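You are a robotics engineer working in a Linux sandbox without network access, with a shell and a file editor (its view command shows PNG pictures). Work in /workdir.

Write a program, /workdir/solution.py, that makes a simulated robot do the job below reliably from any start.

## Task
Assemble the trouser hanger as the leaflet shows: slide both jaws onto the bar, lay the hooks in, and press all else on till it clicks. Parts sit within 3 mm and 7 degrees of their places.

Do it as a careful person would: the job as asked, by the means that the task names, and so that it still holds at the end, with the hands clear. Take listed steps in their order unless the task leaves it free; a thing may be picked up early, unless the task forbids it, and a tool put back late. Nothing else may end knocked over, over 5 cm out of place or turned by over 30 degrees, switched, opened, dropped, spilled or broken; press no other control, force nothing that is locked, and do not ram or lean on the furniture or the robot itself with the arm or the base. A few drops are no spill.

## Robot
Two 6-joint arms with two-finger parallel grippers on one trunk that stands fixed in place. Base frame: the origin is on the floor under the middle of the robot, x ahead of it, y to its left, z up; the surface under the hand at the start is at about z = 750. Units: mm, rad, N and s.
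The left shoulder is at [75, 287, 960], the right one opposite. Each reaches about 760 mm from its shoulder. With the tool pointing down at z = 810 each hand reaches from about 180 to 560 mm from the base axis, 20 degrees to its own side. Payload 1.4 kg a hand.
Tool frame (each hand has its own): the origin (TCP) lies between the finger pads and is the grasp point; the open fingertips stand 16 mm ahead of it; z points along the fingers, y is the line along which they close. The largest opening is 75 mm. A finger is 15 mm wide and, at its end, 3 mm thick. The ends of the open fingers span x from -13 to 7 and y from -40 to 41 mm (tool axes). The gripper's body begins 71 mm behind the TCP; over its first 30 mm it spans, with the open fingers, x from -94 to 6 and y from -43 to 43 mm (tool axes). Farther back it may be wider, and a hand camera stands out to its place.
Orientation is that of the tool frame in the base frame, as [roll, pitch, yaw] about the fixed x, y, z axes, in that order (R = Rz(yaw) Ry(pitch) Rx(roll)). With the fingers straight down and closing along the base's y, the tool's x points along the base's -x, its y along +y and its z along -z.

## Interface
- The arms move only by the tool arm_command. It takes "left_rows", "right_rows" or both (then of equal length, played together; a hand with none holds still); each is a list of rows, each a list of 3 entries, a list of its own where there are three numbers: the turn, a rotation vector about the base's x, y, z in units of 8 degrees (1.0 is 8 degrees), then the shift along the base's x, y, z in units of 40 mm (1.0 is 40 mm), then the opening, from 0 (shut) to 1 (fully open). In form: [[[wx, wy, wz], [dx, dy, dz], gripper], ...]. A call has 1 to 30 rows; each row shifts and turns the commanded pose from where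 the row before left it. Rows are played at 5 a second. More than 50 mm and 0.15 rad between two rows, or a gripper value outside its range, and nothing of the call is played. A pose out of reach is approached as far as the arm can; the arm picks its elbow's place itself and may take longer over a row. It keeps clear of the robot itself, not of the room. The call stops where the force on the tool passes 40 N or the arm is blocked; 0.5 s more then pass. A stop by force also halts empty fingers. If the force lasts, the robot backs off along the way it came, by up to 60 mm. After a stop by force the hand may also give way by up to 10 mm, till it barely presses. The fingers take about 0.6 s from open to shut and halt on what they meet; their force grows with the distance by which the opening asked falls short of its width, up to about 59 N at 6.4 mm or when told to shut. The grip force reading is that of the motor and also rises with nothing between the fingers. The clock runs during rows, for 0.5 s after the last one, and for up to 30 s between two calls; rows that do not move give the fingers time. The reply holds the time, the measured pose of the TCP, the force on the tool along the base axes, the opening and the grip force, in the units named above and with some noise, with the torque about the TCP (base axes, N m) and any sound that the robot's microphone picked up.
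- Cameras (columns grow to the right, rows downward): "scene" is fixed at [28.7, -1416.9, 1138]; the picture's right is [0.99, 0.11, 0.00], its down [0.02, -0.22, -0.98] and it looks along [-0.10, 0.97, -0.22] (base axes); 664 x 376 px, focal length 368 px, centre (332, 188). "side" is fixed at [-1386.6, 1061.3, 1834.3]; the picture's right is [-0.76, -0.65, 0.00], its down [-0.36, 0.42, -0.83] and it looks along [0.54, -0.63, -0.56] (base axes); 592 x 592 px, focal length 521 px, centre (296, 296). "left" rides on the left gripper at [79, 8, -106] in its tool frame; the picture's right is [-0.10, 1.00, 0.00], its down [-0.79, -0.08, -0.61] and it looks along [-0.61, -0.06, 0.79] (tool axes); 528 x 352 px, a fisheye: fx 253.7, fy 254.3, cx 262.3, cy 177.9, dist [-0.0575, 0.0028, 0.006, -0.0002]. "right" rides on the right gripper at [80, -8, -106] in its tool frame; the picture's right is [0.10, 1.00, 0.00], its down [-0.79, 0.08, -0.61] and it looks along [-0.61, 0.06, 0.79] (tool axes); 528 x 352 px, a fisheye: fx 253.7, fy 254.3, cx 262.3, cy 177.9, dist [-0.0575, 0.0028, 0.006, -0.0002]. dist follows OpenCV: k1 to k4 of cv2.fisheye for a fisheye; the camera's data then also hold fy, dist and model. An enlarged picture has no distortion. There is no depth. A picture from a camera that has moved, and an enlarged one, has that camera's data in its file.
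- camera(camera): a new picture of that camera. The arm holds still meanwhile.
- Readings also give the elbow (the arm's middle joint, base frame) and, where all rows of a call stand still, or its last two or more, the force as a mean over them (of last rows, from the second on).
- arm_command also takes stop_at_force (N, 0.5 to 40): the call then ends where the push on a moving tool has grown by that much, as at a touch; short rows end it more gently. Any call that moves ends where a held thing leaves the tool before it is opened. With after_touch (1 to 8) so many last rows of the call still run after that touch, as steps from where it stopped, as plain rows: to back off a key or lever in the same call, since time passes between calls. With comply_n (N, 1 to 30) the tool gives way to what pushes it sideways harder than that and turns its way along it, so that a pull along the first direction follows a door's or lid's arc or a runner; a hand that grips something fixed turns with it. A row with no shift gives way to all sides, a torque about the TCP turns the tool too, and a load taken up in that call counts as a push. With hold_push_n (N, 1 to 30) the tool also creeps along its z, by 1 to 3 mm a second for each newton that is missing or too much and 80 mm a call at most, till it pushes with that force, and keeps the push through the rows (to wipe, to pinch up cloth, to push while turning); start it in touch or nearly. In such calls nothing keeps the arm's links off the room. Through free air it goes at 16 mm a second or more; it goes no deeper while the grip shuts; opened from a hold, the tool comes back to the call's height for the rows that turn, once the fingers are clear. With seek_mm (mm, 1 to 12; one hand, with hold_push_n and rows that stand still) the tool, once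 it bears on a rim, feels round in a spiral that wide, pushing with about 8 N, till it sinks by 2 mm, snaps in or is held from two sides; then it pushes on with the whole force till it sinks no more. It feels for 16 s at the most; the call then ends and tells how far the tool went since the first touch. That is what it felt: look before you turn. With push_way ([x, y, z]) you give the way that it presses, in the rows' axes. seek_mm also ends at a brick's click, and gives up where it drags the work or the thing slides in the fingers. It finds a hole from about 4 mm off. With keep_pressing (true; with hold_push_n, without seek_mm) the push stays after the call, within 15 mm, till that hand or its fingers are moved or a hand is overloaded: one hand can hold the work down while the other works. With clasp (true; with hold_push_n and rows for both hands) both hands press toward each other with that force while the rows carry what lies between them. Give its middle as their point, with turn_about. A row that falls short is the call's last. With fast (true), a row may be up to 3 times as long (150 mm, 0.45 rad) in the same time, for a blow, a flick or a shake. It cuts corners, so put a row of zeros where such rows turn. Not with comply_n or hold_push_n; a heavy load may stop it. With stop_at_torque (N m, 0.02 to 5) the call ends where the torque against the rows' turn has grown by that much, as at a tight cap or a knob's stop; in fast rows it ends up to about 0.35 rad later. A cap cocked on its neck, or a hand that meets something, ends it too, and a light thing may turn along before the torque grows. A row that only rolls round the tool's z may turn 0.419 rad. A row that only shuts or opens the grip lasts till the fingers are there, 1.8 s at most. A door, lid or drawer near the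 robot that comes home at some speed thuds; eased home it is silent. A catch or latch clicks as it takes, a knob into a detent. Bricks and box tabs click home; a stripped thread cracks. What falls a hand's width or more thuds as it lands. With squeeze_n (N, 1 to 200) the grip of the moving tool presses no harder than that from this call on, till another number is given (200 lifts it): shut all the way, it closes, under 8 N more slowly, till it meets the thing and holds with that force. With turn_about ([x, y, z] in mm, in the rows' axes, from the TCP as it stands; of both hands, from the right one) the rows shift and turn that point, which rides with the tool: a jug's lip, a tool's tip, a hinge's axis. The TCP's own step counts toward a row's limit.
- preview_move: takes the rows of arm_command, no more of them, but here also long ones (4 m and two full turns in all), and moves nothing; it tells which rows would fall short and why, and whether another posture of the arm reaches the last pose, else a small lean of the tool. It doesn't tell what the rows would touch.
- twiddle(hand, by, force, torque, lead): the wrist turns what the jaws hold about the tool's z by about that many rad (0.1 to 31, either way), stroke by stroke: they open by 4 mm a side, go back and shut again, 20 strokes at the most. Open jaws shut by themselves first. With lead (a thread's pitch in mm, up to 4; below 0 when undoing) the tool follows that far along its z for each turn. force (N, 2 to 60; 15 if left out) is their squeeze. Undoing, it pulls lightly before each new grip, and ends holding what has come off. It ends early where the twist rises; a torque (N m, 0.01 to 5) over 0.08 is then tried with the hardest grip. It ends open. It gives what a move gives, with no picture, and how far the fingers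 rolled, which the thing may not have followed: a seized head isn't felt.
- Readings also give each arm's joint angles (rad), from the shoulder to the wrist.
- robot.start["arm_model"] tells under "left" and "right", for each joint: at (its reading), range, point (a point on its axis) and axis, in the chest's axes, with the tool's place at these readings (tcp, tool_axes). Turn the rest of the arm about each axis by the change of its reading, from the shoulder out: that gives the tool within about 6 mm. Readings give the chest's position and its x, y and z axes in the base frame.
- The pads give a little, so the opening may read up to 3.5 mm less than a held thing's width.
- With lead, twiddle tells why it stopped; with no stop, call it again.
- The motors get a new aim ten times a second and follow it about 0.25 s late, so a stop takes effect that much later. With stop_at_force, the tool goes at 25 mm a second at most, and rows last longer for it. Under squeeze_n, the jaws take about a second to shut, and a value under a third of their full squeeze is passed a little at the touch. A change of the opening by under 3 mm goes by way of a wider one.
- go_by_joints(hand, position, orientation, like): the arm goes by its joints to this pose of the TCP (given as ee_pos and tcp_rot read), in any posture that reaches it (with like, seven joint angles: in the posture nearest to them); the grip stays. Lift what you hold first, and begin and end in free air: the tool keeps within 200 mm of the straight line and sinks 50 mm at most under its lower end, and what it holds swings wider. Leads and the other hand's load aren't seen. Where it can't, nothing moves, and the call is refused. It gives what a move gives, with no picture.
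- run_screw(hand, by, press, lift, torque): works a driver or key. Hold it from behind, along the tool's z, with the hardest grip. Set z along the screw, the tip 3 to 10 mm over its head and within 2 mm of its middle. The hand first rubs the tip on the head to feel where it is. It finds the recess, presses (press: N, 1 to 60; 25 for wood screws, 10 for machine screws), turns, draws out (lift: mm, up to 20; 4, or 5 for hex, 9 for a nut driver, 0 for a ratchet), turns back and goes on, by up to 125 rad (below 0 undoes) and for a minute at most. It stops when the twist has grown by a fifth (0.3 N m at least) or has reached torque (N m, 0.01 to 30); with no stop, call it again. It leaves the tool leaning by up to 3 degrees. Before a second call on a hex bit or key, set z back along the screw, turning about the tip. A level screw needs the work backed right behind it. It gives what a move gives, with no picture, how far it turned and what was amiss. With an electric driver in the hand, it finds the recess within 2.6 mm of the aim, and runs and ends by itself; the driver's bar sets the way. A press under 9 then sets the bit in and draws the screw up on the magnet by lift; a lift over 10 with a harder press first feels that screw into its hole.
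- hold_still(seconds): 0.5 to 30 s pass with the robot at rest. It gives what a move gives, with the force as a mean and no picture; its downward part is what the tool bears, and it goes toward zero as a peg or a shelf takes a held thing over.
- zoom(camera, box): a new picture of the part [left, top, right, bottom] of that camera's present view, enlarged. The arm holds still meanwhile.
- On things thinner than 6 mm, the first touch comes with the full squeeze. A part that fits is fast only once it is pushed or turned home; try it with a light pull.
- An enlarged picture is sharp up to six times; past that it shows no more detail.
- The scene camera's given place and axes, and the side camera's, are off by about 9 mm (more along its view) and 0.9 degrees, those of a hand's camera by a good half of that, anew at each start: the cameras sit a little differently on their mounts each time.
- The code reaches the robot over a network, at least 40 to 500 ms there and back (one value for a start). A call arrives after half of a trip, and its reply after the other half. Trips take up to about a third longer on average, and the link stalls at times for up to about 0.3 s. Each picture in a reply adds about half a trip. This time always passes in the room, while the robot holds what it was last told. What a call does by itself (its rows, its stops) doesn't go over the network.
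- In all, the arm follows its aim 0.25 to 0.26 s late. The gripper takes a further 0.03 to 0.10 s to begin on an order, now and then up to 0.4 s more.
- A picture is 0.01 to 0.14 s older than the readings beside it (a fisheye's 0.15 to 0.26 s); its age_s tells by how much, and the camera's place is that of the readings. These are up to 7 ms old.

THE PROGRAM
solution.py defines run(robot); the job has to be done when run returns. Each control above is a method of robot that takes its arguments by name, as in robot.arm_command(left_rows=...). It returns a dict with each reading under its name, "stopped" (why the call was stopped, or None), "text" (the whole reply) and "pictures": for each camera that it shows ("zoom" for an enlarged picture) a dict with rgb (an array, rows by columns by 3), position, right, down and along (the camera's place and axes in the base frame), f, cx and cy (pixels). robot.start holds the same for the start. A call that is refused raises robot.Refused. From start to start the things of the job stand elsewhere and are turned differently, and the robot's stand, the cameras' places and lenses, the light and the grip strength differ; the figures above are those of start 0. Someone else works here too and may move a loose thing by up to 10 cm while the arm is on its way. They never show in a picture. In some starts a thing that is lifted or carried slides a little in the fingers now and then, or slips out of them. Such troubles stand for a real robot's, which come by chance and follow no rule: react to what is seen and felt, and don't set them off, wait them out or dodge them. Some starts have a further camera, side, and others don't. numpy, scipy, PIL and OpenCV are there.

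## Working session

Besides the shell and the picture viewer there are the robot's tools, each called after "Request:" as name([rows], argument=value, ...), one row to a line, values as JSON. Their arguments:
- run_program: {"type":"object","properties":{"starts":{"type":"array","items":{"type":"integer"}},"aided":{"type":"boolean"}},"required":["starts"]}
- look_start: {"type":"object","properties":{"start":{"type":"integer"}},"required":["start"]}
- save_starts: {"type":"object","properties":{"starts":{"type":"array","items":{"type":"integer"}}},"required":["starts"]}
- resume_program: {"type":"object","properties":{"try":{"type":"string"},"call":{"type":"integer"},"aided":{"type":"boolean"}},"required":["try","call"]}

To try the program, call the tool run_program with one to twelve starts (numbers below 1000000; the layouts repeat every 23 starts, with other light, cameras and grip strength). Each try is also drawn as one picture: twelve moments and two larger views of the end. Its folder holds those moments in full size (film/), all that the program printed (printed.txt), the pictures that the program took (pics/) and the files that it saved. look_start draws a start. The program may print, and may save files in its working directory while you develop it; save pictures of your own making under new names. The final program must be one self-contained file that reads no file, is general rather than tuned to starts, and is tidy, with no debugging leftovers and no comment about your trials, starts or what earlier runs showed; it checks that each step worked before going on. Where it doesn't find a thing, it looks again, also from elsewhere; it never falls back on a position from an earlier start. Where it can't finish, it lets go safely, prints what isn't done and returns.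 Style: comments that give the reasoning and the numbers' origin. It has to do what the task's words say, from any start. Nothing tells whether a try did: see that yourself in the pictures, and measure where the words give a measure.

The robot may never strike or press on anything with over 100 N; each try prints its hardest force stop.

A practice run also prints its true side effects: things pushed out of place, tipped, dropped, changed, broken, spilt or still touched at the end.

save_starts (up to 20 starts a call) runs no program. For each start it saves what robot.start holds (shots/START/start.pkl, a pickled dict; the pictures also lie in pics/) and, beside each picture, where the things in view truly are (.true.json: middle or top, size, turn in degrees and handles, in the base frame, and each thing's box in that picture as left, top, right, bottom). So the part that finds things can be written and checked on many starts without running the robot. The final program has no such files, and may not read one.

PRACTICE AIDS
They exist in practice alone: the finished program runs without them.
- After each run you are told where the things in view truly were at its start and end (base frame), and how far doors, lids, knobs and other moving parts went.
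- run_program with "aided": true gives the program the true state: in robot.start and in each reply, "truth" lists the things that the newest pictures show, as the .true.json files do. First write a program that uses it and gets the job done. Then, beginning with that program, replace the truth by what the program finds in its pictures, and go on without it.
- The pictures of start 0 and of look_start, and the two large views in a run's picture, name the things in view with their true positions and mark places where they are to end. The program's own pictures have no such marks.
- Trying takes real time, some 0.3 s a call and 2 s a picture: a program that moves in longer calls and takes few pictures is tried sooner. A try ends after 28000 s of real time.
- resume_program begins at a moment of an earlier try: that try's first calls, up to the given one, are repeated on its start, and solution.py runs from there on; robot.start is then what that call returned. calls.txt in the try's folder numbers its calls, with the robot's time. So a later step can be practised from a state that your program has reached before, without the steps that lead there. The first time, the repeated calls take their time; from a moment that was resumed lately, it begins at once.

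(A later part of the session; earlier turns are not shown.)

```bash
cd /workdir && cat src/40_arm.py
```

```text
# --------------------------------------------------------------------------------------
# The arms
# --------------------------------------------------------------------------------------

CARRY = 36.0  # parts are carried so low, 12 mm over the tallest, that one that slips has no far way to fall


class Setback(Exception):
    """A step did not work; it may be tried again after a fresh look."""


class Kinematics:
    """One arm as its readings describe it.  The third of its seven readings belongs to no joint."""

    JOINTS = [0, 1, 3, 4, 5, 6]

    def __init__(self, model, chest):
        self.q0 = np.array(model["at"])[self.JOINTS]
        self.low, self.high = np.array(model["range"])[self.JOINTS].T
        self.points = np.array(model["point"])[self.JOINTS] + chest
        self.axes = unit(np.array(model["axis"])[self.JOINTS])
        self.tool0 = pose(Rotation.from_matrix(np.array(model["tool_axes"]).T).as_matrix(), model["tcp"] + chest)
        P, A = self.points, self.axes
        wrist = P[5] + A[5] * ((P[4] - P[5]) @ A[5])
        self.wrist = apply(inv(self.tool0), wrist)
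        self.shoulder = np.array([*P[0, :2], P[1, 2]])
        self.out, self.upper, self.fore, self.drop = (
            np.linalg.norm(a - b) for a, b in ((P[1], self.shoulder), (P[2], P[1]), (P[3], P[2]), (wrist, P[3])))
        # `inverse` reckons with angles of its own; this ties their zeros and senses to the readings.
        self.sense, self.zero = np.ones(6), np.zeros(6)
        here = self.inverse(self.tool0)
        self.sense = np.sign([(self.inverse(self.forward(self.q0 + 0.01 * e)) - here) @ e for e in np.eye(6)])
        self.zero = self.q0 - self.sense * here

    def chain(self, q):
        """The tool's pose, and a point and the direction of each joint's axis."""
        T, points, axes = np.eye(4), [], []
        for point, axis, angle in zip(self.points, self.axes, q - self.q0):
            points.append(T[:3, :3] @ point + T[:3, 3])
            axes.append(T[:3, :3] @ axis)
            R = rot(axis * angle)
            T = T @ pose(R, point - R @ point)
        return T @ self.tool0, np.array(points), np.array(axes)

    def forward(self, q):
        return self.chain(q)[0]

    def jacobian(self, q, point):
        """Shift and turn, for each joint, of a point that is given in the tool's axes."""
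        T, points, axes = self.chain(q)
        return np.vstack([np.cross(axes, apply(T, point) - points).T, axes.T])

    def inverse(self, T):
        """Swing, shoulder, elbow, and the wrist's pitch, side bend and roll, for one pose or an array of them.
        For a pose out of reach the elbow comes out straight."""
        x, y, z = (np.moveaxis(T[..., :3, k], -1, 0) for k in range(3))
        wrist = np.moveaxis(T[..., :3, :3] @ self.wrist + T[..., :3, 3] - self.shoulder, -1, 0)
        swing = np.arctan2(wrist[1], wrist[0])
        c, s = np.cos(swing), np.sin(swing)
        pitch = np.arctan2(z[0] * c + z[1] * s, -z[2])
        side = np.arcsin(np.clip(z[1] * c - z[0] * s, -1, 1))
        ahead = np.array([c * np.cos(pitch), s * np.cos(pitch), np.sin(pitch)])
        out = np.hypot(wrist[0], wrist[1]) - self.out - self.drop * np.sin(pitch)
        up = wrist[2] + self.drop * np.cos(pitch)
        cosine = np.clip((out ** 2 + up ** 2 - self.upper ** 2 - self.fore ** 2) / (2 * self.upper * self.fore), -1, 1)
        bend = np.arccos(cosine)
        lift = np.arctan2(up, out) + np.arctan2(self.fore * np.sin(bend), self.upper + self.fore * cosine)
        roll = np.arctan2(np.sum(y * ahead, axis=0), -np.sum(x * ahead, axis=0))
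        return wrap(self.zero + self.sense * np.stack([swing, lift, bend, pitch - lift + bend, side, roll], axis=-1))

    def room(self, q):
        """How far the joints are from their limits."""
        return np.minimum(q - self.low, self.high - q).min(axis=-1)

    def bend(self, q):
        """How far the elbow is from straight."""
        return q[..., 2] - self.zero[2]

    def clearance(self, T):
        """The gap between the hand and the robot's own crossbeam, whose upper front edge runs at x = 143,
        z = 843, or the arm's foot.  These sizes fit the poses that `preview_move` turns down to about 10 mm."""
        balls = np.array([(79, 0, -117), (0, 45, 16), (0, -45, 16), (-85, 48, -45), (-85, -48, -45)])
        x, y, z = np.moveaxis(T[..., :3, :3] @ balls.T + T[..., :3, 3:], -2, 0)
        beam = np.hypot(np.maximum(x - 143, 0), np.maximum(z - 843, 0)) - [43, 20, 20, 20, 20]
        foot = np.hypot(x[..., 0] - self.shoulder[0], y[..., 0] - self.shoulder[1]) - 85
        return np.minimum(beam.min(axis=-1), foot)


def camera_pose(picture):
    axes = np.array([picture["right"], picture["down"], picture["along"]]).T
    return pose(Rotation.from_matrix(axes).as_matrix(), picture["position"])


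def hand_pose(tip, heading, lean=0.0):
    """The tool with its fingertips at `tip`, facing away from its camera along `heading`, and leaning so
    that the tips are ahead of the wrist."""
    R = rot(heading * UP) @ rot([0, -lean, 0]) @ np.diag([-1.0, 1.0, -1.0])
    return pose(R, tip - R @ TIP)


class Arm:
    """One arm.  Poses are true ones: the readings, corrected by the calibration in `errors`."""

    # How far a joint's aim has to lead it before it turns, forwards and backwards: its friction, measured
    # as the lag in slow moves.  At the fingertips that is 2 mm (wrist) to 12 mm (shoulder).
    FRICTION = np.array([[9, 19, 13, 13, 13, 16], [9, 25, 20, 14, 13, 16]]) / 1000
    # Measured likewise: the lead that one short pulse needs, and the share of any excess by which the joint turns.
    BREAKAWAY = np.array([13, 29, 22, 16, 20, 20]) / 1000
    YIELD = np.array([0.41, 0.41, 0.41, 0.33, 0.33, 0.36])
    STIFFNESS = np.array([80, 80, 80, 10, 10, 10]) * 1000.0  # N mm for each rad that the aim leads
    # What the calibration finds, and how large each error is expected to be.
    OFFSETS, SAG, STAND, MOUNT = slice(0, 6), slice(6, 12), slice(12, 18), slice(18, 24)
    SPREAD = np.array([0.04] * 6 + [0.03] * 6 + [6, 6, 4, 0.012, 0.012, 0.012] + [0.5] * 3 + [0.01] * 3)
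    HAND_MASS_AT = (-30, 0, -100)
    RAISE = np.array([0, -1, 0, 1, 0, 0])  # the shoulder lifts, and the wrist keeps the hand's pitch

    def __init__(self, robot, side):
        self.robot, self.side = robot, side
        self.sign = 1 if side == "left" else -1
        self.kin = Kinematics(robot.start["arm_model"][side], np.round(robot.start["chest position"]))
        self.aim = self.kin.tool0.copy()  # the commanded pose, from which the next row goes on
        self.errors = np.zeros(len(self.SPREAD))
        self.aim_is_sure = True
        self.breakaway = self.BREAKAWAY
        self.bias = np.zeros(6)  # the lead that makes up for weight which the motors do not allow for
        self.clicks = self.pops = 0  # how often a part was heard to click home, and to come out again
        self.load = None
        self.read(robot.start)
        self.opening = 75.0
        self.lens = robot.start["pictures"][side]
        self.stated_mount = inv(self.kin.forward(self.q)) @ camera_pose(self.lens)
        self.set_mount(self.stated_mount)

    # ---- where the hand is

    def read(self, reply):
        R = Rotation.from_euler("xyz", reply[self.side + "_tcp_rot"]).as_matrix()
        self.q = self.kin.inverse(pose(R, reply[self.side + "_ee_pos"]))  # finer than the joints' own readings
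        self.width = reply[self.side + "_grip_width"]

    def listen(self, reply):
        heard = reply.get("heard") or ""
        self.clicks += heard.count("snap")
        self.pops += heard.count("pop")
        return reply

    def leverage(self, q):
        """The lever of the hand's weight on each joint, in units of 400 mm; the joints sag by it."""
        return -self.kin.jacobian(q, self.HAND_MASS_AT)[2] / 400

    def true_joints(self, q):
        return q + self.errors[self.OFFSETS] + self.errors[self.SAG] * self.leverage(q)

    @property
    def stand(self):
        return motion(self.kin.shoulder, self.errors[self.STAND])

    def tool(self, q):
        return self.stand @ self.kin.forward(self.true_joints(q))

    @property
    def T(self):
        return self.tool(self.q)

    @property
    def tip(self):
        return apply(self.T, TIP)

    def camera(self, q):
        return self.tool(q) @ motion(TIP, self.errors[self.MOUNT]) @ self.mount

    def body(self):
        return Body(hand_shape(round(self.width)), self.T)

    def set_mount(self, T):
        self.mount = T
        self.camera_box = Shape("black", [apply(T, box(-16, 16, -16, 16, -28, 2))], spacing=6)

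    def strain(self, T, least_bend=0.58):
        """A quick measure of how near the arm's limits the poses T are; infinite if too near for corrections.
        A nearly straight elbow turns the jitter of the aims into jerks, so that counts as a limit too."""
        true = self.kin.inverse(inv(self.stand) @ T)
        read = true - self.errors[self.OFFSETS]
        room = np.minimum(self.kin.room(true), self.kin.room(read))
        bend = np.minimum(self.kin.bend(true), self.kin.bend(read))
        gap = self.kin.clearance(T)
        strain = (0.2 / np.maximum(room, 0.1) + (np.maximum(1.05 - bend, 0) / 0.3) ** 2
                  + (np.maximum(50 - gap, 0) / 20) ** 2)
        return np.where((room > 0.12) & (bend > least_bend) & (gap > 18), strain, np.inf)

    def solve(self, T):
        """The readings at which the tool truly has pose T, or None."""
        true = self.kin.inverse(inv(self.stand) @ T)
        q = true - self.errors[self.OFFSETS]
        q = q - self.errors[self.SAG] * self.leverage(q)
        return q if min(self.kin.room(q), self.kin.bend(q) - 0.2, self.kin.bend(true) - 0.1) > 0 else None

    # ---- pictures

    def picture(self):
        return View(self.listen(self.robot.camera(camera=self.side))["pictures"][self.side], self.camera(self.q))

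    def zoom(self, centre, radius):
        """An enlarged picture of a ball.  A box of 88 px is the sixfold enlargement that is still sharp."""
        wide = View(self.lens, self.camera(self.q))
        half = np.clip(1.1 * radius / np.linalg.norm(centre - wide.eye) * wide.focal[0], 44, wide.size.min() / 2)
        middle = np.clip(wide.project(centre), half, wide.size - half)
        corners = [int(round(c)) for c in (*(middle - half), *(middle + half))]
        picture = self.listen(self.robot.zoom(camera=self.side, box=corners))["pictures"]["zoom"]
        return View(picture, wide.T)

    # ---- moves

    def play(self, aims, opening=None, **options):
        """Sends one row for each set of joint angles, or more where a row would be too long."""
        self.opening = self.opening if opening is None else float(np.clip(opening, 0, 75))
        rows = []
        for T in (self.kin.forward(q + self.bias) for q in aims):
            turn, step = rotvec(T[:3, :3] @ self.aim[:3, :3].T), T[:3, 3] - self.aim[:3, 3]
            count = int(max(np.linalg.norm(turn) / 0.149, np.linalg.norm(step) / 49.5)) + 1
            rows += [[(np.degrees(turn) / 8 / count).tolist(), (step / 40 / count).tolist(), self.opening / 75]] * count
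            self.aim = T
        for first in range(0, len(rows), 30):
            reply = self.robot.arm_command(**{self.side + "_rows": rows[first:first + 30]}, **options)
            self.read(self.listen(reply))
            if reply["stopped"] or "out of reach" in reply["text"]:
                self.aim_is_sure = False
            if reply["stopped"]:
                self.aim = self.kin.forward(self.q)
                raise Setback(f"the {self.side} arm was stopped: {reply['stopped']}")

    def renew_aim(self):
        """After a stop or a row that fell short, the commanded pose is known only roughly.  This sets it."""
        T = self.kin.forward(self.q)
        try:
            reply = self.robot.go_by_joints(hand=self.side, position=T[:3, 3].tolist(),
                                            orientation=Rotation.from_matrix(T[:3, :3]).as_euler("xyz").tolist())
        except self.robot.Refused:
            return
        self.read(self.listen(reply))
        self.aim, self.aim_is_sure = T, not reply["stopped"]

    def lead(self, q, direction):
        friction = np.where(direction > 0, *self.FRICTION)
        friction[1] += 0.026 * (self.leverage(q)[1] - 0.75)  # the shoulder's grows with its load
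        return friction * direction

    def follow(self, path, opening=None):
        """Runs the joints along a path, each aim leading by the joint's friction, and ends without lead,
        because only an unstrained arm truly is where its readings put it."""
        aims, direction, last = [], np.zeros(6), self.q
        for q in path:
            direction = np.clip(direction + (q - last) / 0.004, -1, 1)
            aims.append(q + self.lead(q, direction))
            last = q
        self.play(aims + [aims[-1]] * 2 + [last], opening)

    def joints_for(self, T):
        q = self.solve(T)
        if q is None:
            raise Setback(f"a place is out of the {self.side} arm's reach")
        return q

    def above(self, T, height):
        """Pose T raised, and drawn in a little if the arm is at full stretch."""
        inward = unit((self.kin.shoulder - T[:3, 3])[:2])
        poses = [shift(*inward * back, height) @ T for back in (0, 5, 10, 20, 40)]
        return next((T for T in poses if self.strain(T, 0.5) < np.inf), poses[0])

    def glide(self, T, opening=None, step=9.0):
        """A short, nearly straight move.  It ends some 2 mm off, since friction varies."""
        q = self.joints_for(T)
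        count = int(max(np.linalg.norm(apply(T, TIP) - self.tip) / step, np.abs(q - self.q).max() / 0.07)) + 1
        self.follow([self.q + (q - self.q) * math.sin(s * np.pi / 2) for s in np.arange(1, count + 1) / count], opening)

    def lowest(self, T):
        """The height above the bench of the lowest point of hand and load, with the tool at pose T."""
        load = [apply(self.load.local, self.load.shape.corners)] if self.load else []
        return apply(T, np.vstack([TIP, self.camera_box.corners, *load]))[:, 2].min() - TABLE

    def rise(self, height=CARRY):
        if self.lowest(self.T) < height - 4:
            self.glide(self.above(self.T, height - self.lowest(self.T)))
        if not self.aim_is_sure:
            self.renew_aim()

    def travel(self, T, opening=None):
        """Goes by the joints to pose T or, if that is low, to carrying height above it."""
        self.rise()
        self.bias = 0.6 * self.bias  # it belongs partly to the posture
        T = self.above(T, max(0, CARRY - self.lowest(T)))
        start, end = self.q, self.joints_for(T)
        heights = self.lowest(self.T), self.lowest(T)
        count = int(max(np.abs(end - start) / [0.07, 0.07, 0.11, 0.1, 0.1, 0.1])) + 2
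        path = []
        for k in range(1, count):
            s = k / count - 0.4 * math.sin(2 * np.pi * k / count) / (2 * np.pi)
            q = start + (end - start) * s
            for _ in range(2):
                rate = self.kin.jacobian(q, TIP)[2] @ self.RAISE
                q = q + (np.interp(s, (0, 1), heights) - self.lowest(self.tool(q))) / rate * self.RAISE
            path.append(np.clip(q, self.kin.low + 0.03, self.kin.high - 0.03))
        self.follow(path + [end], opening)

    def pulse(self, step, extra=0.0):
        """Turns some joints by a few mrad with a short pulse past their friction, while all others stick."""
        before = self.q
        size = self.breakaway + extra + np.abs(step) / self.YIELD
        size[1] += (0.029 if step[1] > 0 else 0.069) * (self.leverage(before)[1] - 0.75)  # lowering, lifting
        self.play([before + size * np.sign(step), before])
        return self.q - before

    def trim(self, goal, point, level, height, degrees, pulses=14):
        """Brings a point of the tool to where it is in the pose `goal`, within the three tolerances.
        The wrist's joints have the finest steps, so they do all but the height, which the shoulder does."""
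        clicks = self.clicks
        for left in range(pulses, -1, -1):
            T = self.T
            miss = np.r_[apply(goal, point) - apply(T, point), rotvec(goal[:3, :3] @ T[:3, :3].T)[2]]
            aside = np.linalg.norm(miss[:2])
            lift = miss[2] > height or (miss[2] < -height and aside < level + 2)  # only down when over the spot
            roll = abs(miss[3]) > np.radians(degrees)
            if aside < level and not lift and not roll:
                return True
            if not left or self.clicks != clicks:
                break
            rows, joints = [0, 1] + [2] * int(lift) + [3] * int(roll), [3, 4] + [1] * int(lift) + [5] * int(roll)
            J = self.kin.jacobian(self.q, point)[[0, 1, 2, 5]]
            step = np.zeros(6)
            miss = np.clip(miss, [-5, -5, -4, -0.05], [5, 5, 4, 0.05])
            step[joints] = np.clip(np.linalg.lstsq(J[np.ix_(rows, joints)], miss[rows], rcond=None)[0], -0.04, 0.04)
            step[3:5] *= np.linalg.norm(J[:2, 3:5], axis=0) * np.abs(step[3:5]) > 0.5 * level
            done = self.pulse(step) * np.sign(step)
            # Friction and weight change from place to place, so each pulse corrects their estimates.
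            short = (np.abs(step) - done + np.where(done < 0.0008, 0.0015, 0)) / self.YIELD * (step != 0)
            self.bias = np.clip(self.bias + 0.25 * short * np.sign(step), -0.011, 0.011)
            self.breakaway = np.clip(self.breakaway + 0.12 * short, 0.6 * self.BREAKAWAY, 1.6 * self.BREAKAWAY)
        return False

    def descent(self, point):
        """How far out a point of the tool starts, for each mm that the shoulder alone is to lower it."""
        rate = self.kin.jacobian(self.q, point)[:3, 1]
        return rate[:2] / rate[2]

    def tap(self, depth):
        """Lowers the hand by about `depth` with the shoulder alone.  False at a click, or if it bears on
        something, in that even a pulse worth 4 N more does not move it."""
        start, clicks = self.tip[2], self.clicks
        step = -depth / self.kin.jacobian(self.q, TIP)[2, 1] * np.eye(6)[1]
        for extra in (0, 0.007, 0.018):
            self.pulse(step, extra)
            if start - self.tip[2] > 0.45 or self.clicks > clicks:
                return self.clicks == clicks
        return False

    def push(self, force, point=TIP):
        """The leads with which the joints press down on what the hand touches, none of them giving way."""
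        return -force * self.kin.jacobian(self.q, point)[2] / self.STIFFNESS + self.lead(self.q, np.eye(6)[1])

    def press(self, force, point=TIP):
        self.play([self.q + self.push(share * force, point) for share in (0.15, 0.4, 0.7, 1, 1, 1, 0.5)] + [self.q])

    def fingers(self, opening, **options):
        self.play([self.q] * 3, opening, **options)
```

```bash
cd /workdir && cat src/80_job.py src/55_leaflet.py
```

```text
# --------------------------------------------------------------------------------------
# The job
# --------------------------------------------------------------------------------------

class Job(Fitting):
    def __init__(self, robot):
        super().__init__(robot)
        self.steps = leaflet_steps()
        self.seats = [seat for step in self.steps for seat in step]
        self.site = None  # the frame's pose for the work
        self.hemmed_in = []

    def seat_for(self, part):
        """Of two like parts the left one goes to the left seat."""
        seats = sorted((seat for seat in self.seats if seat.kind is part.kind and seat.part is None),
                       key=lambda seat: (self.site @ seat.in_frame)[1, 3])
        parts = sorted((other for other in self.bench.parts if other.kind is part.kind and other.seat is None),
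                       key=lambda other: other.centre[1])
        return seats[min(parts.index(part), len(seats) - 1)]

    def reserved(self):
        """The cells of the map that the hanger, and fingers at work on it, will need."""
        layer = np.zeros(self.bench.CELLS, np.uint8)
        for outline in outlines(FRAME.shape, self.site) + [apply(self.site, footprints(seat)) for seat in self.seats]:
            self.bench.paint(layer, outline, 1, 24)
        return layer > 0

    def obstacles(self, outlines, gap, but=None):
        return in_the_way([part for part in self.bench.parts if movable(part) and part is not but], outlines, gap)

    def ways_to_seat(self, seat):
        """The grips that seat the part about as easily as the best one does."""
        relief = Relief(self.bench, [part for part in self.bench.parts if part is self.frame or part.seat])
        options = relief.options(seat.kind, self.site @ seat.stations[0], seating=True)
        return [option for option in options if option.effort < min(other.effort for other in options) + 1.5]

    def onward_grips(self, part):
        return [leave._replace(blockers=set()) for leave in self.ways_to_seat(self.seat_for(part))]

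    def set_aside(self, part, waiting=()):
        """Moves a part to a free spot from which it can be seated, or first a part that hems it in."""
        relief = Relief(self.bench, [part])
        takes = [take for take in relief.options(part.kind, part.T) if not take.blockers & set(waiting)]
        lifted = stopover(relief, part, takes, self.onward_grips(part), self.reserved())
        way = lifted or way_in(relief, part)
        if way is None or (way[0].blockers | way[1].blockers) & set(waiting):
            self.hemmed_in, self.site = [part], None
            self.bench.lose(part)  # so that it, and the mat around it, get a new look
            raise Setback(f"no way to move the {part}")
        if way[0].blockers | way[1].blockers:
            self.set_aside(next(iter(way[0].blockers | way[1].blockers)), (*waiting, part))
        elif lifted:
            self.pick(part, way[0])
            self.put(way[1])
        else:
            self.draw_in(part, *way)

    def move_frame(self):
        frame = self.frame
        obstacles = self.obstacles(hanger_outlines(self.bench, frame, self.site), FINGER_ROOM)
        relief = Relief(self.bench, [part for part in self.bench.parts if part is frame or part.seat])
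        covered = any(part.kind is COVER for part in self.bench.riders(frame))
        takes = [take for take in relief.options(FRAME, frame.T) if take.grip.hold.x or not covered]
        way = direct_way(takes, relief.options(FRAME, self.site))
        if way is None:
            self.site = None
            raise Setback("no way to move the frame")
        obstacles += way[0].blockers | way[1].blockers
        if obstacles:
            self.set_aside(obstacles[0])
        else:
            self.pick(frame, way[0])
            self.put(way[1])

    def fill(self, seat):
        """Brings the seat's part into it, or else does what has to be done first."""
        frame = self.frame
        part = next(part for part in self.bench.loose(seat.kind) if self.seat_for(part) is seat)
        leaves = [leave._replace(blockers=leave.blockers - {part}) for leave in self.ways_to_seat(seat)]
        way = direct_way(Relief(self.bench, [part]).options(part.kind, part.T), leaves)
        if way is None:
            return self.set_aside(part)
        obstacles = self.obstacles([apply(frame.T, footprints(seat))], 14, part) + [*way[0].blockers | way[1].blockers]
        if obstacles:
            return self.set_aside(obstacles[0])
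        self.pick(part, way[0])
        (self.slide_on if seat.kind is JAW else self.insert)(seat, way[1])
        self.site = frame.T

    def reexamine(self, seat):
        """Looks afresh at a part that may not sit, and if so takes it off or has it searched for."""
        part = seat.part
        for arm, T in itertools.islice(self.viewpoints(part.centre, 70), 2):
            self.go(arm, T, 75)
            if seat.kind is JAW:
                sits = self.sight_jaw(arm, part, 25) and abs(part.local[0, 3]) < BAR_END + 10
            else:
                view = self.look_at(arm, seat, 12)
                sits = self.sits(view, arm, seat)
            if sits:
                break
        seat.doubtful = False
        if sits or any(later.part for later in self.seats[self.seats.index(seat) + 2:]):
            return
        if seat.kind is not JAW:
            others, seated, found = [arm.body()] + self.bench.parts, part.T, []
            for height in (0, *seat.entries):
                part.T = shift(z=height) @ seated
                part.T = best_of(search(view, part, others, 10, range(-12, 13, 3)))[1]
                found.append((fit(view, part, others, [4, 4, 4, 8, 8, 5], None, (3, 2, 1.2, 0.7, 0.4)).share, part.T))
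            share, part.T = best_of(found)
            if share > 0.55:
                seat.doubtful = True
                return self.pick(part, self.ways_to_seat(seat)[0])
        seat.part = None
        self.bench.lose(part)

    def has_popped(self):
        return sum(seat.has_clicked for seat in self.seats) > sum(arm.clicks - arm.pops for arm in self.arms)

    def press_popped(self):
        """A sound does not tell which part came out again; most likely it is the latest, or one near that."""
        clicked = [seat for seat in self.seats if seat.has_clicked]
        clicked.sort(key=lambda seat, last=clicked[-1]: np.linalg.norm(seat.part.centre - last.part.centre))
        if not any(self.press_on(seat) for seat in clicked[:4]):
            self.arms[0].pops -= 1
            print("a part was heard to come loose, but none near it clicks when pressed")

    def is_done(self, seat, tolerance):
        if seat.part is None or seat.doubtful:
            return False
        if seat.kind is JAW:
            return abs(self.offset(seat, seat.part)[0]) < tolerance
        return seat.has_clicked or not seat.clicks

    def open_seats(self):
        """Work on a jaw shifts it a little, so the jaws are set exactly only when all else is done."""
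        return next(filter(None, ([seat for seat in self.seats if not self.is_done(seat, tolerance)]
                                  for tolerance in (6, 1.4))), [])

    def advance(self, seat):
        """Does one handling that brings the seat nearer to being done."""
        for kind in self.bench.missing():
            if kind in (FRAME, seat.kind) or kind.name in self.bench.last_seen:
                return self.look_for(kind)
        frame = self.frame
        if self.frame_astray:
            self.site = None
            return self.find_hanger()
        if self.site is None or all(way.effort > 3.5 for way in self.ways_to_seat(seat)):
            self.site = choose_site(self.bench, frame, self.open_seats(), self.hemmed_in)
        if apart(frame.shape, frame.T, self.site) > 18:
            return self.move_frame()
        self.site = frame.T
        if seat.part is None:
            seat.doubtful = False
            self.fill(seat)
        elif seat.doubtful:
            self.reexamine(seat)
        elif seat.kind is JAW:
            self.adjust_jaw(seat, self.ways_to_seat(seat)[0].grip)
        else:
            seat.has_clicked = self.press_on(seat) or self.press_on(seat)
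            if not seat.has_clicked:
                self.pick(seat.part, self.ways_to_seat(seat)[0])
                raise Setback(f"the {seat} does not click")

    def inspect(self):
        """A last look at both jaws, the only parts that can still have moved."""
        for seat in self.seats:
            if seat.kind is JAW:
                arm, T = next(self.viewpoints(seat.part.centre, 45))
                self.go(arm, T, 75)
                self.follow_jaw(arm, seat, 12)

    def recover(self):
        """After a setback: a part that is still held goes back onto the mat, and the hands go up."""
        for arm in self.arms:
            part = arm.load
            if part:
                arm.fingers(0)
            if part and arm.width < 3:
                self.drop(arm)
            elif part:
                self.put(spot_near(Relief(self.bench, [part] + self.bench.riders(part)), part, arm.take) or arm.take)
            if arm.lowest(arm.T) < CARRY - 6:
                self.let_go(arm, 4)

    def drop(self, arm):
        """Takes note that a part has slipped out of the fingers."""
        part, arm.load = arm.load, None
        part.ride_on(None)
        part.T = flat(*part.T[:2, 3], yaw_of(part.T))
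        if self.bench.riders(part):
            self.frame_astray = True
        else:
            self.bench.lose(part)

    def assemble(self):
        """Goes on till all is done, or till ten setbacks or forty handlings in a row have brought no progress."""
        fewest, setbacks, handlings = np.inf, 0, 0
        while setbacks < 10 and handlings < 40:
            self.grip_in_use = None
            handlings += 1
            try:
                self.recover()
                if self.has_popped() and not self.frame_astray:
                    self.press_popped()
                elif self.open_seats() or self.frame_astray:
                    self.advance((self.open_seats() or self.seats)[0])
                else:
                    self.inspect()
                    if not self.open_seats():
                        return
            except Setback as setback:
                print(setback)
                setbacks += 1
                if self.grip_in_use:
                    self.grip_in_use.failures += 1
            if len(self.open_seats()) < fewest:
                fewest, setbacks, handlings = len(self.open_seats()), 0, 0

    def withdraw(self):
        """Leaves the hands empty and clear of the work."""
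        for action in (self.recover, self.recover, *(functools.partial(self.park, arm) for arm in self.arms)):
            try:
                action()
            except Setback as setback:
                print(setback)


def run(robot):
    job = Job(robot)
    try:
        job.survey()
        job.assemble()
    finally:
        job.withdraw()
    undone = ", ".join(map(str, job.open_seats()))
    print(f"Not done: {undone}." if undone else "The hanger is assembled.")
# --------------------------------------------------------------------------------------
# The hanger as the leaflet shows it
# --------------------------------------------------------------------------------------

class Seat:
    """A part's place, at `position` in the frame's axes, or in those of the jaw in the seat `on`.

    `key` is the point of the part that has to meet its mate, and `entries` are the heights above the seat
    at which it meets a rim on its way down.
    """

    def __init__(self, kind, position, entries=(), key=(0, 0, 0), on=None, clicks=True):
        self.kind, self.local, self.entries, self.on, self.clicks = kind, shift(*position), entries, on, clicks
        self.key = np.array(key, float)
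        self.in_frame = self.local if on is None else on.local @ self.local
        self.stations = [self.in_frame]  # the poses, in the frame's axes, to which a hand brings the part
        if kind is JAW:
            self.stations.insert(0, shift(math.copysign(JAW_START, position[0])))
        self.part = None
        self.has_clicked = self.doubtful = False

    def __str__(self):
        return self.kind.name + {-1: " on the left", 0: "", 1: " on the right"}[int(np.sign(self.in_frame[0, 3]))]


# The places along the bar are scaled from the leaflet's view from above by the bar's 332 mm.
JAW_PLACE, STOP_PLACE, BAR_END = 118.0, 155.0, 166.0
JAW_START = BAR_END + 18 + 3  # half a jaw and a small gap beyond the bar's end


def leaflet_steps():
    """Steps 2 to 7 of the leaflet.  Within one of these lists the order is free."""
    jaws = [Seat(JAW, (side * JAW_PLACE, 0, 0), clicks=False) for side in (-1, 1)]
    return [
        [Seat(SMALL_HOOK, (0, 0, 0), (16.5, 9.3), clicks=False)],
        [Seat(LARGE_HOOK, (0, 0, 0), (9.3,), key=(0, 22, 3), clicks=False)],
        [Seat(BUTTON, (0, 0, 11.9), (7.2,))],
        [Seat(COVER, (0, 28, 2.2), (9.6,))],
        jaws,
        [Seat(PAD, (0, -52, 3.15), (1.9,), on=jaw) for jaw in jaws]
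        + [Seat(STOP, (side * STOP_PLACE, 0, 0), (8.5,)) for side in (-1, 1)],
        [Seat(LEVER, (0, 0, 11.3), (8.2,), key=(0, 0, 4), on=jaw) for jaw in jaws],
        [Seat(SPRING, (0, -24, 0), (18.9, 2.5), on=jaw) for jaw in jaws],
    ]
```

```bash
cd /workdir && cat src/75_fitting.py
```

```text
# --------------------------------------------------------------------------------------
# Fitting a part to the hanger
# --------------------------------------------------------------------------------------

# Where a part is tried if it catches on a rim: mm along and across the line of sight, which is the less sure.
TRIALS = ((0, 0), (0, 0), (0.9, 0), (-0.9, 0), (0, 0.8), (0, -0.8))
# Forces, in turn till it clicks.  Harder pressing would tilt a part that is held between the fingers.
# The joints' friction adds up to 10 N, and the arm stops at 40 N.
HELD_PRESSES, FINGERTIP_PRESSES = (4, 10, 14), (8, 15, 22)
JAW_PLAY = 6.0  # the fingers push a jaw without gripping it, so that it can follow the bar


class Fitting(Handling):
    frame_astray = False

    @property
    def frame(self):
        return next(part for part in self.bench.parts if part.kind is FRAME)

    def base_of(self, seat):
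        return self.frame if seat.on is None else seat.on.part

    # ---- looking at the hanger

    def sight_hanger(self, view, arm, point, reach=0):
        """Locates the hanger, most exactly near a point of it: first as a whole, then the jaws, which have play."""
        frame, others = self.frame, [arm.body()] + self.bench.parts
        frame.touched()
        x, y, _ = apply(frame.T, point)
        frame.T = level = flat(x, y, yaw_of(frame.T)) @ shift(*-np.asarray(point[:2]))
        for far in (reach, reach + 12):
            if far:
                frame.T = best_of(search(view, frame, others, far, (-2, 0, 2), point))[1]
            if fit(view, frame, others, [3, 3, 1, 0.6, 0.6, 3], point, riders=self.bench.riders(frame)).share > 0.45:
                break
            frame.T = level
        else:
            self.frame_astray = True
            raise Setback("the frame is no longer where it was")
        for jaw in [part for part in self.bench.riders(frame) if part.kind is JAW]:
            x, y, _ = jaw.local[:3, 3]  # the bar leaves it 0.6 mm to either side
            jaw.local = pose(rot(yaw_of(jaw.local) * UP), (x, np.clip(y, -0.6, 0.6), 0))
            fit(view, jaw, others, [1, 0.2, 0.1, 0.3, 0.1, 1], (0, 0, 6), riders=self.bench.riders(jaw))

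    def sight_jaw(self, arm, jaw, reach):
        """Locates a jaw and the frame each by itself."""
        frame, others = self.frame, [arm.body()] + self.bench.parts
        point = (math.copysign(JAW_PLACE, jaw.local[0, 3]), 0, 6)
        view = arm.zoom(apply(frame.T, point), 90)
        jaw.ride_on(None)
        try:
            self.sight_hanger(view, arm, point, reach)
            jaw.T = frame.T @ shift(z=-TABLE) @ flat(*(inv(frame.T) @ jaw.T)[:2, 3], 0)
            jaw.T = best_of(search(view, jaw, others, reach, (-4, 0, 4)))[1]
            share = fit(view, jaw, others, [3, 3, 0.3, 1, 0.5, 3], (0, 0, 6), riders=self.bench.riders(jaw)).share
            self.sight_hanger(view, arm, point)
        finally:
            jaw.ride_on(frame)
        note('jaw', jaw.local[:3, 3], np.degrees(yaw_of(jaw.local)), share)
        return share > 0.45 and abs(jaw.local[1, 3]) < 3.5 and abs(yaw_of(jaw.local)) < 0.15

    def find_hanger(self):
        """Looks for the frame with all that is on it, whose patch in a picture is no longer that of one part."""
        frame = self.frame
        before, riders = frame.T, self.bench.riders(frame)
        for arm, T in self.viewpoints(frame.centre, 170):
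            self.go(arm, T, 75)
            view, others = arm.zoom(before[:3, 3], 300), [arm.body()] + riders
            guesses = []
            for turn in np.radians(range(-60, 61, 4)):
                frame.T = flat(*before[:2, 3], yaw_of(before) + turn)
                guesses += search(view, frame, others, 115, per_mm=0.4)
            for _, frame.T in sorted(guesses, key=lambda guess: -guess[0])[:3]:
                reaches = (9, 7, 5, 3, 2, 1.5, 1, 0.6)
                if fit(view, frame, others, [20, 20, 4, 1, 1, 6], None, reaches, riders).share > 0.6:
                    self.frame_astray = False
                    return
            frame.T = before
        raise Setback("the frame is not to be found")

    def look_at(self, arm, seat, reach=0):
        point = apply(seat.in_frame, seat.key)
        view = arm.zoom(apply(self.frame.T, point) + 10 * UP, 42 if seat.on is None and not reach else 60)
        self.sight_hanger(view, arm, point, reach)
        if arm.load:
            self.check_load(arm, view)
        return view

    def first_look_at(self, arm, seat):
        """A jaw slides easily, so the one on that side is located anew too."""
        for jaw in self.bench.riders(self.frame):
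            if jaw.kind is JAW and jaw.local[0, 3] * seat.in_frame[0, 3] > 0:
                self.sight_jaw(arm, jaw, 9)
                return self.look_at(arm, seat)
        return self.look_at(arm, seat, 9)

    def locate(self, arm, part, reach=10):
        if part.seat:
            self.look_at(arm, part.seat, reach)
        else:
            super().locate(arm, part, reach)

    def offset(self, seat, part):
        """Where the part's key point is, from its place."""
        return apply(inv(self.base_of(seat).T @ seat.local) @ part.T, seat.key) - seat.key

    def sits(self, view, arm, seat):
        """Whether the picture shows the part in its seat."""
        body = Body(seat.kind.shape, seat.part.T)
        others = [arm.body()] + [part for part in self.bench.parts if part is not seat.part]
        share = fit(view, body, others, [1, 1, 1, 1.5, 1.5, 2], seat.key).share
        note('sits', str(seat), share, self.offset(seat, body), np.degrees(rotvec((inv(seat.part.T) @ body.T)[:3, :3])))
        return share > 0.45 and np.linalg.norm(self.offset(seat, body)) < 2.2

    # ---- laying in and pressing on

    def tool_over(self, seat, part, height):
        return self.base_of(seat).T @ seat.local @ shift(z=height) @ inv(part.local)

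    def insert(self, seat, option):
        arm = option.grip.arm
        part, clicks = arm.load, arm.clicks
        part.T = part.T @ inv(option.T) @ nearest_equal(part.kind, option.T, self.frame.T)
        # A lever hides its jaw, so that is first looked at from beside.
        beside = shift(*self.frame.T[:3, 0] * -0.42 * seat.in_frame[0, 3] * (part.kind is LEVER))
        self.approach(arm, beside @ self.tool_over(seat, part, 0))
        self.first_look_at(arm, seat)
        if part.kind is LEVER:
            self.go(arm, self.tool_over(seat, part, 0))
        try:
            if not any(self.lower_into(arm, seat, trial) for trial in TRIALS):
                raise Setback(f"the {seat} does not go in")
            for force in HELD_PRESSES[1:]:
                if seat.clicks and arm.clicks == clicks:
                    arm.press(force)
                    note('pressed', force, self.offset(seat, part))
        except Setback:
            if arm.clicks == clicks:  # otherwise it is fast, and lifting it would lift the hanger
                raise
        arm.load = None
        part.ride_on(self.base_of(seat))
        part.local, part.seat, seat.part = seat.local, seat, part
        try:
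            self.let_go(arm, 9)
        finally:
            seat.has_clicked = arm.clicks > clicks
        if not self.sits(self.look_at(arm, seat, 4), arm, seat):
            note("DOES NOT SIT")
            seat.doubtful = not seat.has_clicked

    def lower_into(self, arm, seat, trial):
        """One try at lowering the held part past its rims.  True if it got down or clicked."""
        part, clicks = arm.load, arm.clicks

        def higher_than(level):
            return arm.clicks == clicks and self.offset(seat, part)[2] > level

        for entry in seat.entries:
            if higher_than(entry - 3):
                self.line_up(arm, seat, entry, trial)
                note('aligned', self.offset(seat, part))
            while higher_than(entry - 2) and arm.tap(1.5):
                pass
            if higher_than(max(entry - 2, 2.5)):
                arm.press(2)  # enough to slide down a chamfer
            note('entered', self.offset(seat, part))
            if higher_than(max(entry - 2, 2.5)):
                break
        else:
            if higher_than(2.5):
                self.look_at(arm, seat)
                arm.glide(self.tool_over(seat, part, 0), step=3)
            if higher_than(-5):
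                arm.press(HELD_PRESSES[0])
                note('pressed', 4, self.offset(seat, part))
            if not higher_than(3.5 if seat.clicks else 2.8):
                return True
        # It stands on a rim, whose height is known.  That tells the distance better than a picture does.
        sight = part.centre - arm.camera(arm.q)[:3, 3]
        part.T = shift(*sight / sight[2] * np.clip(entry - self.offset(seat, part)[2], -2, 1)) @ part.T
        note('RIM')
        return False

    def line_up(self, arm, seat, entry, trial):
        """Holds the part just over a rim, so that the shoulder alone, which also draws it in, lowers it inside."""
        part, clicks, hover = arm.load, arm.clicks, 1.7
        if self.offset(seat, part)[2] > entry + 6:
            arm.glide(self.tool_over(seat, part, entry + 3.5))
        for _ in range(6):  # the wrist has some play that no reading shows, so each few pulses need a new look
            if arm.clicks > clicks:
                return
            self.look_at(arm, seat)
            key, gap = apply(part.local, seat.key), self.offset(seat, part)[2] - entry
            aside = arm.descent(key) * np.clip(gap, 0.8, 2.6) + arm.T[:2, :2] @ trial
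            goal = shift(*aside, hover) @ self.tool_over(seat, part, entry)
            if gap < 0.4:
                arm.trim(shift(z=hover - gap) @ arm.T, key, 1.5, 0.9, 3)
            elif arm.trim(goal, key, 0.45, 1.1, 1.0, pulses=0):
                return
            if arm.clicks == clicks:
                arm.trim(goal, key, 0.35, 0.9, 0.8, pulses=3)

    def press_on(self, seat):
        """Presses on a part with the shut fingers, which leaves it free to find its own way.  True at a click."""
        def spot():
            point = apply(seat.part.T, [seat.key])
            return np.r_[point[0, :2], TABLE + Relief(self.bench).height[self.bench.cells(point)]]

        def touching(heading, lean):
            T = hand_pose(spot(), heading, lean)
            return T @ shift(*TIP - corner(lean))

        def corner(lean):
            """The fingers lean a little, so that it is known which corner of their 12 mm wide ends touches."""
            return TIP + [4.5 if lean > 0 else -5.5, 0, 0]

        stances = itertools.product(self.arms, yaw_of(self.frame.T) + np.radians([90, -90]), (0.1, -0.1, 0.3))
        arm, heading, lean = min(stances, key=lambda s: s[0].strain(touching(*s[1:])) + 4 * abs(s[2]))
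        self.go(arm, touching(heading, lean), 40)
        self.first_look_at(arm, seat)
        arm.glide(shift(z=6) @ touching(heading, lean), 0)
        self.look_at(arm, seat)
        clicks, point = arm.clicks, corner(lean)
        arm.trim(shift(*arm.descent(point) * 2.5, 3.5) @ touching(heading, lean), point, 0.7, 1, 5)
        floor = spot()[2] - 3
        while arm.clicks == clicks and apply(arm.T, point)[2] > floor and arm.tap(1.5):
            pass
        for force in FINGERTIP_PRESSES:
            if arm.clicks == clicks and apply(arm.T, point)[2] > floor:
                arm.press(force, point)
                note('pushed', force, apply(arm.T, point) - spot())
        arm.rise()
        return arm.clicks > clicks

    # ---- the jaws

    def slide_on(self, seat, option):
        """Sets a jaw down just off the bar's end, whose taper leads it on, and pushes it to its place."""
        arm = option.grip.arm
        jaw, frame, start = arm.load, self.frame, seat.stations[0]
        end = (math.copysign(STOP_PLACE, start[0, 3]), 0, 6)

        def look(reach):
            view = arm.zoom(apply(frame.T, end), 75)
            self.sight_hanger(view, arm, end, reach)
            self.check_load(arm, view)
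            return frame.T @ start @ inv(jaw.local)

        self.approach(arm, frame.T @ start @ inv(jaw.local))
        arm.glide(shift(z=3) @ look(8))
        arm.trim(shift(z=1) @ look(0), TIP, 1, 1, 1)
        arm.tap(1)
        tool = inv(jaw.local)
        arm.load = None
        jaw.ride_on(frame)
        jaw.seat, seat.part = seat, jaw
        arm.fingers(option.grip.hold.width + JAW_PLAY)
        self.push_jaw(arm, seat, shift(z=1.5) @ tool)

    def adjust_jaw(self, seat, grip):
        """Pushes a jaw by its hinge posts, above the end stop, back to its place."""
        arm, jaw, tool = grip.arm, seat.part, shift(z=3.7) @ grip.tool
        self.grip_in_use = grip
        self.go(arm, jaw.T @ tool, grip.hold.width + JAW_PLAY + 6)
        self.follow_jaw(arm, seat, 9)
        arm.glide(shift(z=2) @ jaw.T @ tool)
        self.follow_jaw(arm, seat, 4)
        arm.trim(jaw.T @ tool, TIP, 1, 0.7, 1.5)
        arm.fingers(grip.hold.width + JAW_PLAY)
        self.push_jaw(arm, seat, tool)

    def push_jaw(self, arm, seat, tool):
        """With the fingers loosely round the jaw at `tool`, moves it along the bar, looking after each push."""
        jaw, frame = seat.part, self.frame
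        frame_at_first, extra = frame.T, 0.0
        for _ in range(10):
            way = -self.offset(seat, jaw)[0]
            if abs(way) < 0.9:
                break
            sense = np.sign(way)
            step = way if abs(way) < 6 else sense * min(abs(way) - 2.5, 22)
            goal = frame.T @ shift(jaw.local[0, 3] + step + sense * (JAW_PLAY / 2 + extra)) @ tool
            if abs(way) < 6:
                arm.trim(goal, TIP, 0.5, 1.2, 2, pulses=6)
            else:
                arm.glide(goal, step=4)
            jaw.local = shift(step) @ jaw.local
            self.follow_jaw(arm, seat, abs(step) + 4)
            extra += 0.6 * (abs(self.offset(seat, jaw)[0] + way) < 0.4)  # the finger did not get to it
            if apart(frame.shape, frame.T, frame_at_first) > 25:
                seat.doubtful = abs(jaw.local[0, 3]) > BAR_END + 10
                raise Setback(f"the {seat} jams and pushes the frame away")
        self.let_go(arm, 4)
        self.follow_jaw(arm, seat, 4)

    def follow_jaw(self, arm, seat, reach):
        jaw = seat.part
        expected = jaw.local
        if not self.sight_jaw(arm, jaw, reach):
            jaw.local, seat.doubtful = expected, True
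            raise Setback(f"the {seat} is not on the bar")
```

```bash
cd /workdir && cat dev/lg dev/dbg.py dev/build.py; ls runs/023_start29 | head; cat runs/023_start29/printed.txt | tail -30
```

```text
#!/bin/bash
grep "^\[[0-9]* p" /workdir/runs/$1/log.txt | grep -v "CHECKPOINT\|==== \|set_aside\|   part " | sed 's/hold([^)]*) //; s/ [0-9]*s\]/]/; s/  */ /g; s/\[ /[/g' | cut -c1-130 | awk -F'[][ ]' -v a=${2:-0} -v b=${3:-99999} '$2>=a && $2<=b'
# ---- development harness: logging, checkpoints (never part of the final program)
import pickle,time,os,sys,traceback,json
np.set_printoptions(precision=2, suppress=True, linewidth=220)
CFG=globals().get('CFG',{})
class Spy:
    def __init__(s,robot): s._r=robot; s.start=robot.start; s.n=0; s.t=robot.start['time_s']; s.truth=robot.start.get('truth'); s.Refused=robot.Refused; s.calls=[]; s.pics=0
    def __getattr__(s,name):
        def f(**k):
            if len(s.calls)>int(CFG.get('max',1700)): raise RuntimeError('cap')
            r=getattr(s._r,name)(**k); s.n+=1; s.t=r.get('time_s',s.t)
            if name in('zoom','camera'): s.pics+=1; s.truth=r.get('truth')
            s.calls.append((s.n,name,sys._getframe(2).f_code.co_name,k,{a:b for a,b in r.items() if a not in('pictures','text')}))
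            extra=[a for a in r if a not in s.start and a!='truth' and 'joints allow' not in a and 'it has an f' not in a and 'mean force' not in a]
            extra=[a for a in extra if not a.startswith('stop') and a!='taken']
            if extra or r['stopped']: note('REPLY',{a:r[a] for a in extra},r['stopped'] or '')
            return r
        return f
SPY=None; FITS=[]
_LOG=open('log.txt','w') if 'OFFLINE' not in globals() else sys.stdout
def note(*a): print(f'[{SPY.n} p{SPY.pics} {SPY.t:.0f}s]',*[np.round(x,2) if isinstance(x,float) else x for x in a],flush=True,file=_LOG)
_NAMES={id(k.shape):k.name for k in KINDS}
_TN={'frame':'white hanger frame','large hook':'large grey hook','small hook':'small grey hook','jaw':'blue hanger jaw','neck cover':'white neck cover','button':'red size button','pad':'black grip pad','lever':'white hanger lever','spring':'wide steel spring','end stop':'grey end stop'}
_fit=fit
def fit(view,body,others,slack,pivot=None,*aa,**k):
    T0=body.T.copy(); r=_fit(view,body,others,slack,pivot,*aa,**k); who=sys._getframe(1).f_code.co_name
    if who not in('find',) and id(body.shape) in _NAMES:
        d=inv(T0)@body.T; pv=body.shape.middle if pivot is None else np.asarray(pivot,float)
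        FITS.append(dict(pic=SPY.pics,call=SPY.n,who=who,name=_NAMES[id(body.shape)],view=view.T.copy(),T0=T0,T=body.T.copy(),share=r.share,others=[(_NAMES.get(id(o.shape)) or float(2*np.abs(o.shape.pieces[0][:,1]).min()),o.T.copy()) for o in others if o is not body]))
        if r.count==0 and who=='sight_hanger': pass
        elif r.share<0.7 or np.linalg.norm(apply(d,pv)-pv)>1.5 or np.linalg.norm(rotvec(d[:3,:3]))>0.035: note('   fit',who,_NAMES[id(body.shape)],f'{r.share:.2f}/{r.count}',apply(d,pv)-pv,np.degrees(rotvec(d[:3,:3])).round(1))
    return r
_ff=find_fingertips
def find_fingertips(arm):
    global fit
    keep,fit=fit,_fit
    try: r=_ff(arm)
    finally: fit=keep
    note('fingers',arm.side,float(r[0]),(r[1]@inv(arm.stated_mount))[:3,3]); return r
def _show(a):
    if isinstance(a,Option): return f'<{a.grip.arm.side} hold{tuple(np.round(a.grip.hold[:5],0).tolist())} lean {a.grip.lean} cost {a.cost:.1f} at {a.T[:2,3].round()} {np.degrees(yaw_of(a.T)):.0f}>'
    if isinstance(a,Arm): return a.side
    if isinstance(a,Kind): return a.name
    return str(a)
def _trace(cls,name):
    f=getattr(cls,name)
    def g(self,*a,**k): note('>>',name,*map(_show,a)); return f(self,*a,**k)
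    setattr(cls,name,g)
for _n in('pick','put','insert','slide_on','set_aside','move_frame','draw_in','find_hanger','look_for','press_on','adjust_jaw','reexamine','press_popped','turn_over','inspect'):
    if hasattr(Job,_n): _trace(Job,_n)
class _P(pickle.Pickler):
    def persistent_id(s,o):
        if isinstance(o,Spy): return 'robot'
        if isinstance(o,Kind): return 'k'+o.name
        if isinstance(o,Shape) and id(o) in _NAMES: return 's'+_NAMES[id(o)]
        if isinstance(o,type) and globals().get(o.__name__) is o: return 'c'+o.__name__
class _U(pickle.Unpickler):
    def persistent_load(s,i):
        if i=='robot': return SPY
        if i[0]=='c': return globals()[i[1:]]
        k=next(k for k in KINDS if k.name==i[1:]); return k if i[0]=='k' else k.shape
def checkpoint(job):
    import gzip
    with gzip.open(f'ck_{SPY.t:.1f}.pkl','wb',1) as f: _P(f).dump((SPY.n,job))
    note('CHECKPOINT call',SPY.n,'cpu',round(time.process_time()))
def load_checkpoint(f):
    import gzip
    n,job=_U(gzip.open(f,'rb')).load()
    for old,new in zip(job.seats,[s for st in leaflet_steps() for s in st]):
        old.__dict__.update({k:v for k,v in new.__dict__.items() if k not in('part','on','clicked') or k not in old.__dict__})
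    return n,job
_advance=Job.advance
def _adv(self,seat): checkpoint(self); note('==== advance',str(seat)); return _advance(self,seat)
Job.advance=_adv
def show_parts(job):
    for p in job.bench.parts: note('   part',str(p),p.centre,round(np.degrees(yaw_of(p.T))))
def run(robot):
    global SPY
    import glob
    SPY=Spy(robot); t0=time.time()
    try:
        if SPY.t>0:
            fs=glob.glob(f'/workdir/runs/{CFG["resume"]}/ck_*.pkl'); f=min(fs,key=lambda f:abs(float(f.split('ck_')[1][:-4])-SPY.t)); print('resume',f,SPY.t)
            SPY.n,job=load_checkpoint(f)
        else:
            job=Job(SPY); job.survey(); show_parts(job); note('missing',[k.name for k in job.bench.missing()])
        main(job)
    except Exception: print(traceback.format_exc()[-900:])
    finally:
        pickle.dump(dict(fits=FITS,calls=SPY.calls,start={k:v for k,v in robot.start.items()}),open('data.pkl','wb')); print('real',round(time.time()-t0),'cpu',round(time.process_time()))
def main(job): job.assemble(); checkpoint(job); job.withdraw(); print('OPEN:',[str(s) for s in job.open_seats()]); note('END',[str(s) for s in job.open_seats()])
def _sb(self,*a): Exception.__init__(self,*a); note('SETBACK',*a)
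Setback.__init__=_sb
_lc=load_checkpoint
def load_checkpoint(f):
    n,job=_lc(f)
    if '/013_' in f: job.bench.weed()
    if not hasattr(job.bench,'last_seen'): job.bench.last_seen={}
    for a in job.arms:
        if not hasattr(a,'bias'): a.breakaway=Arm.BREAKAWAY; a.clicks=getattr(a,'clicks',0); a.pops=0; a.bias=np.zeros(6); a.aim_is_sure=True
    if not hasattr(job,'grip_in_use'): job.grip_in_use=None; job.hemmed_in=[]
    if '/015_' in f:
        for p in job.bench.parts:
            if p.seat is not None and p.kind is not JAW: p.local=p.seat.local
    return n,job
if 'OFFLINE' in globals():
    _OldGrip=collections.namedtuple("Grip","arm hold lean tool"); _lc2=load_checkpoint
    def load_checkpoint(f):
        global Grip
        keep=Grip
        if int(f.split('runs/')[1][:3])<=22: Grip=_OldGrip
        try: return _lc2(f)
        finally: Grip=keep
import sys,glob
src='\n\n'.join(open(f).read() for f in sorted(glob.glob('/workdir/src/*.py')))
cfg=dict(a.split('=') for a in sys.argv[1:] if '=' in a)
if cfg: src+=f'\nCFG={cfg!r}\n'
for extra in [a for a in sys.argv[1:] if '=' not in a]: src+='\n\n'+open(f'/workdir/dev/{extra}.py').read()
open('/workdir/solution.py','w').write(src); compile(src,'solution.py','exec'); print(len(src.splitlines()),'lines')
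calls.txt
ck_1003.0.pkl
ck_1060.8.pkl
ck_1128.8.pkl
ck_1204.3.pkl
ck_1277.8.pkl
ck_1350.2.pkl
ck_136.9.pkl
ck_1402.4.pkl
ck_1465.0.pkl
the fingers missed the end stop
the fingers missed the end stop
the fingers missed the end stop
the fingers missed the end stop
the fingers missed the end stop
the fingers missed the end stop
the fingers missed the end stop
the fingers missed the end stop
str(s) for s in job.open_seats()]); note('END',[str(s) for s in job.open_seats()])
                                                    ~~~~~~~~~~~~^^
  File "solution.py", line 2239, in withdraw
    action()
    ~~~~~~^^
  File "solution.py", line 2199, in recover
    self.let_go(arm, 4)
    ~~~~~~~~~~~^^^^^^^^
  File "solution.py", line 1693, in let_go
    arm.fingers(arm.width + spare)
    ~~~~~~~~~~~^^^^^^^^^^^^^^^^^^^
  File "solution.py", line 990, in fingers
    self.play([self.q] * 3, opening, **options)
    ~~~~~~~~~^^^^^^^^^^^^^^^^^^^^^^^^^^^^^^^^^^
  File "solution.py", line 850, in play
    reply = self.robot.arm_command(**{self.side + "_rows": rows[first:first + 30]}, **options)
  File "solution.py", line 2265, in f
    if len(s.calls)>int(CFG.get('max',1700)): raise RuntimeError('cap')
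                                              ^^^^^^^^^^^^^^^^^^^^^^^^^
RuntimeError: cap

real 3082 cpu 84
```

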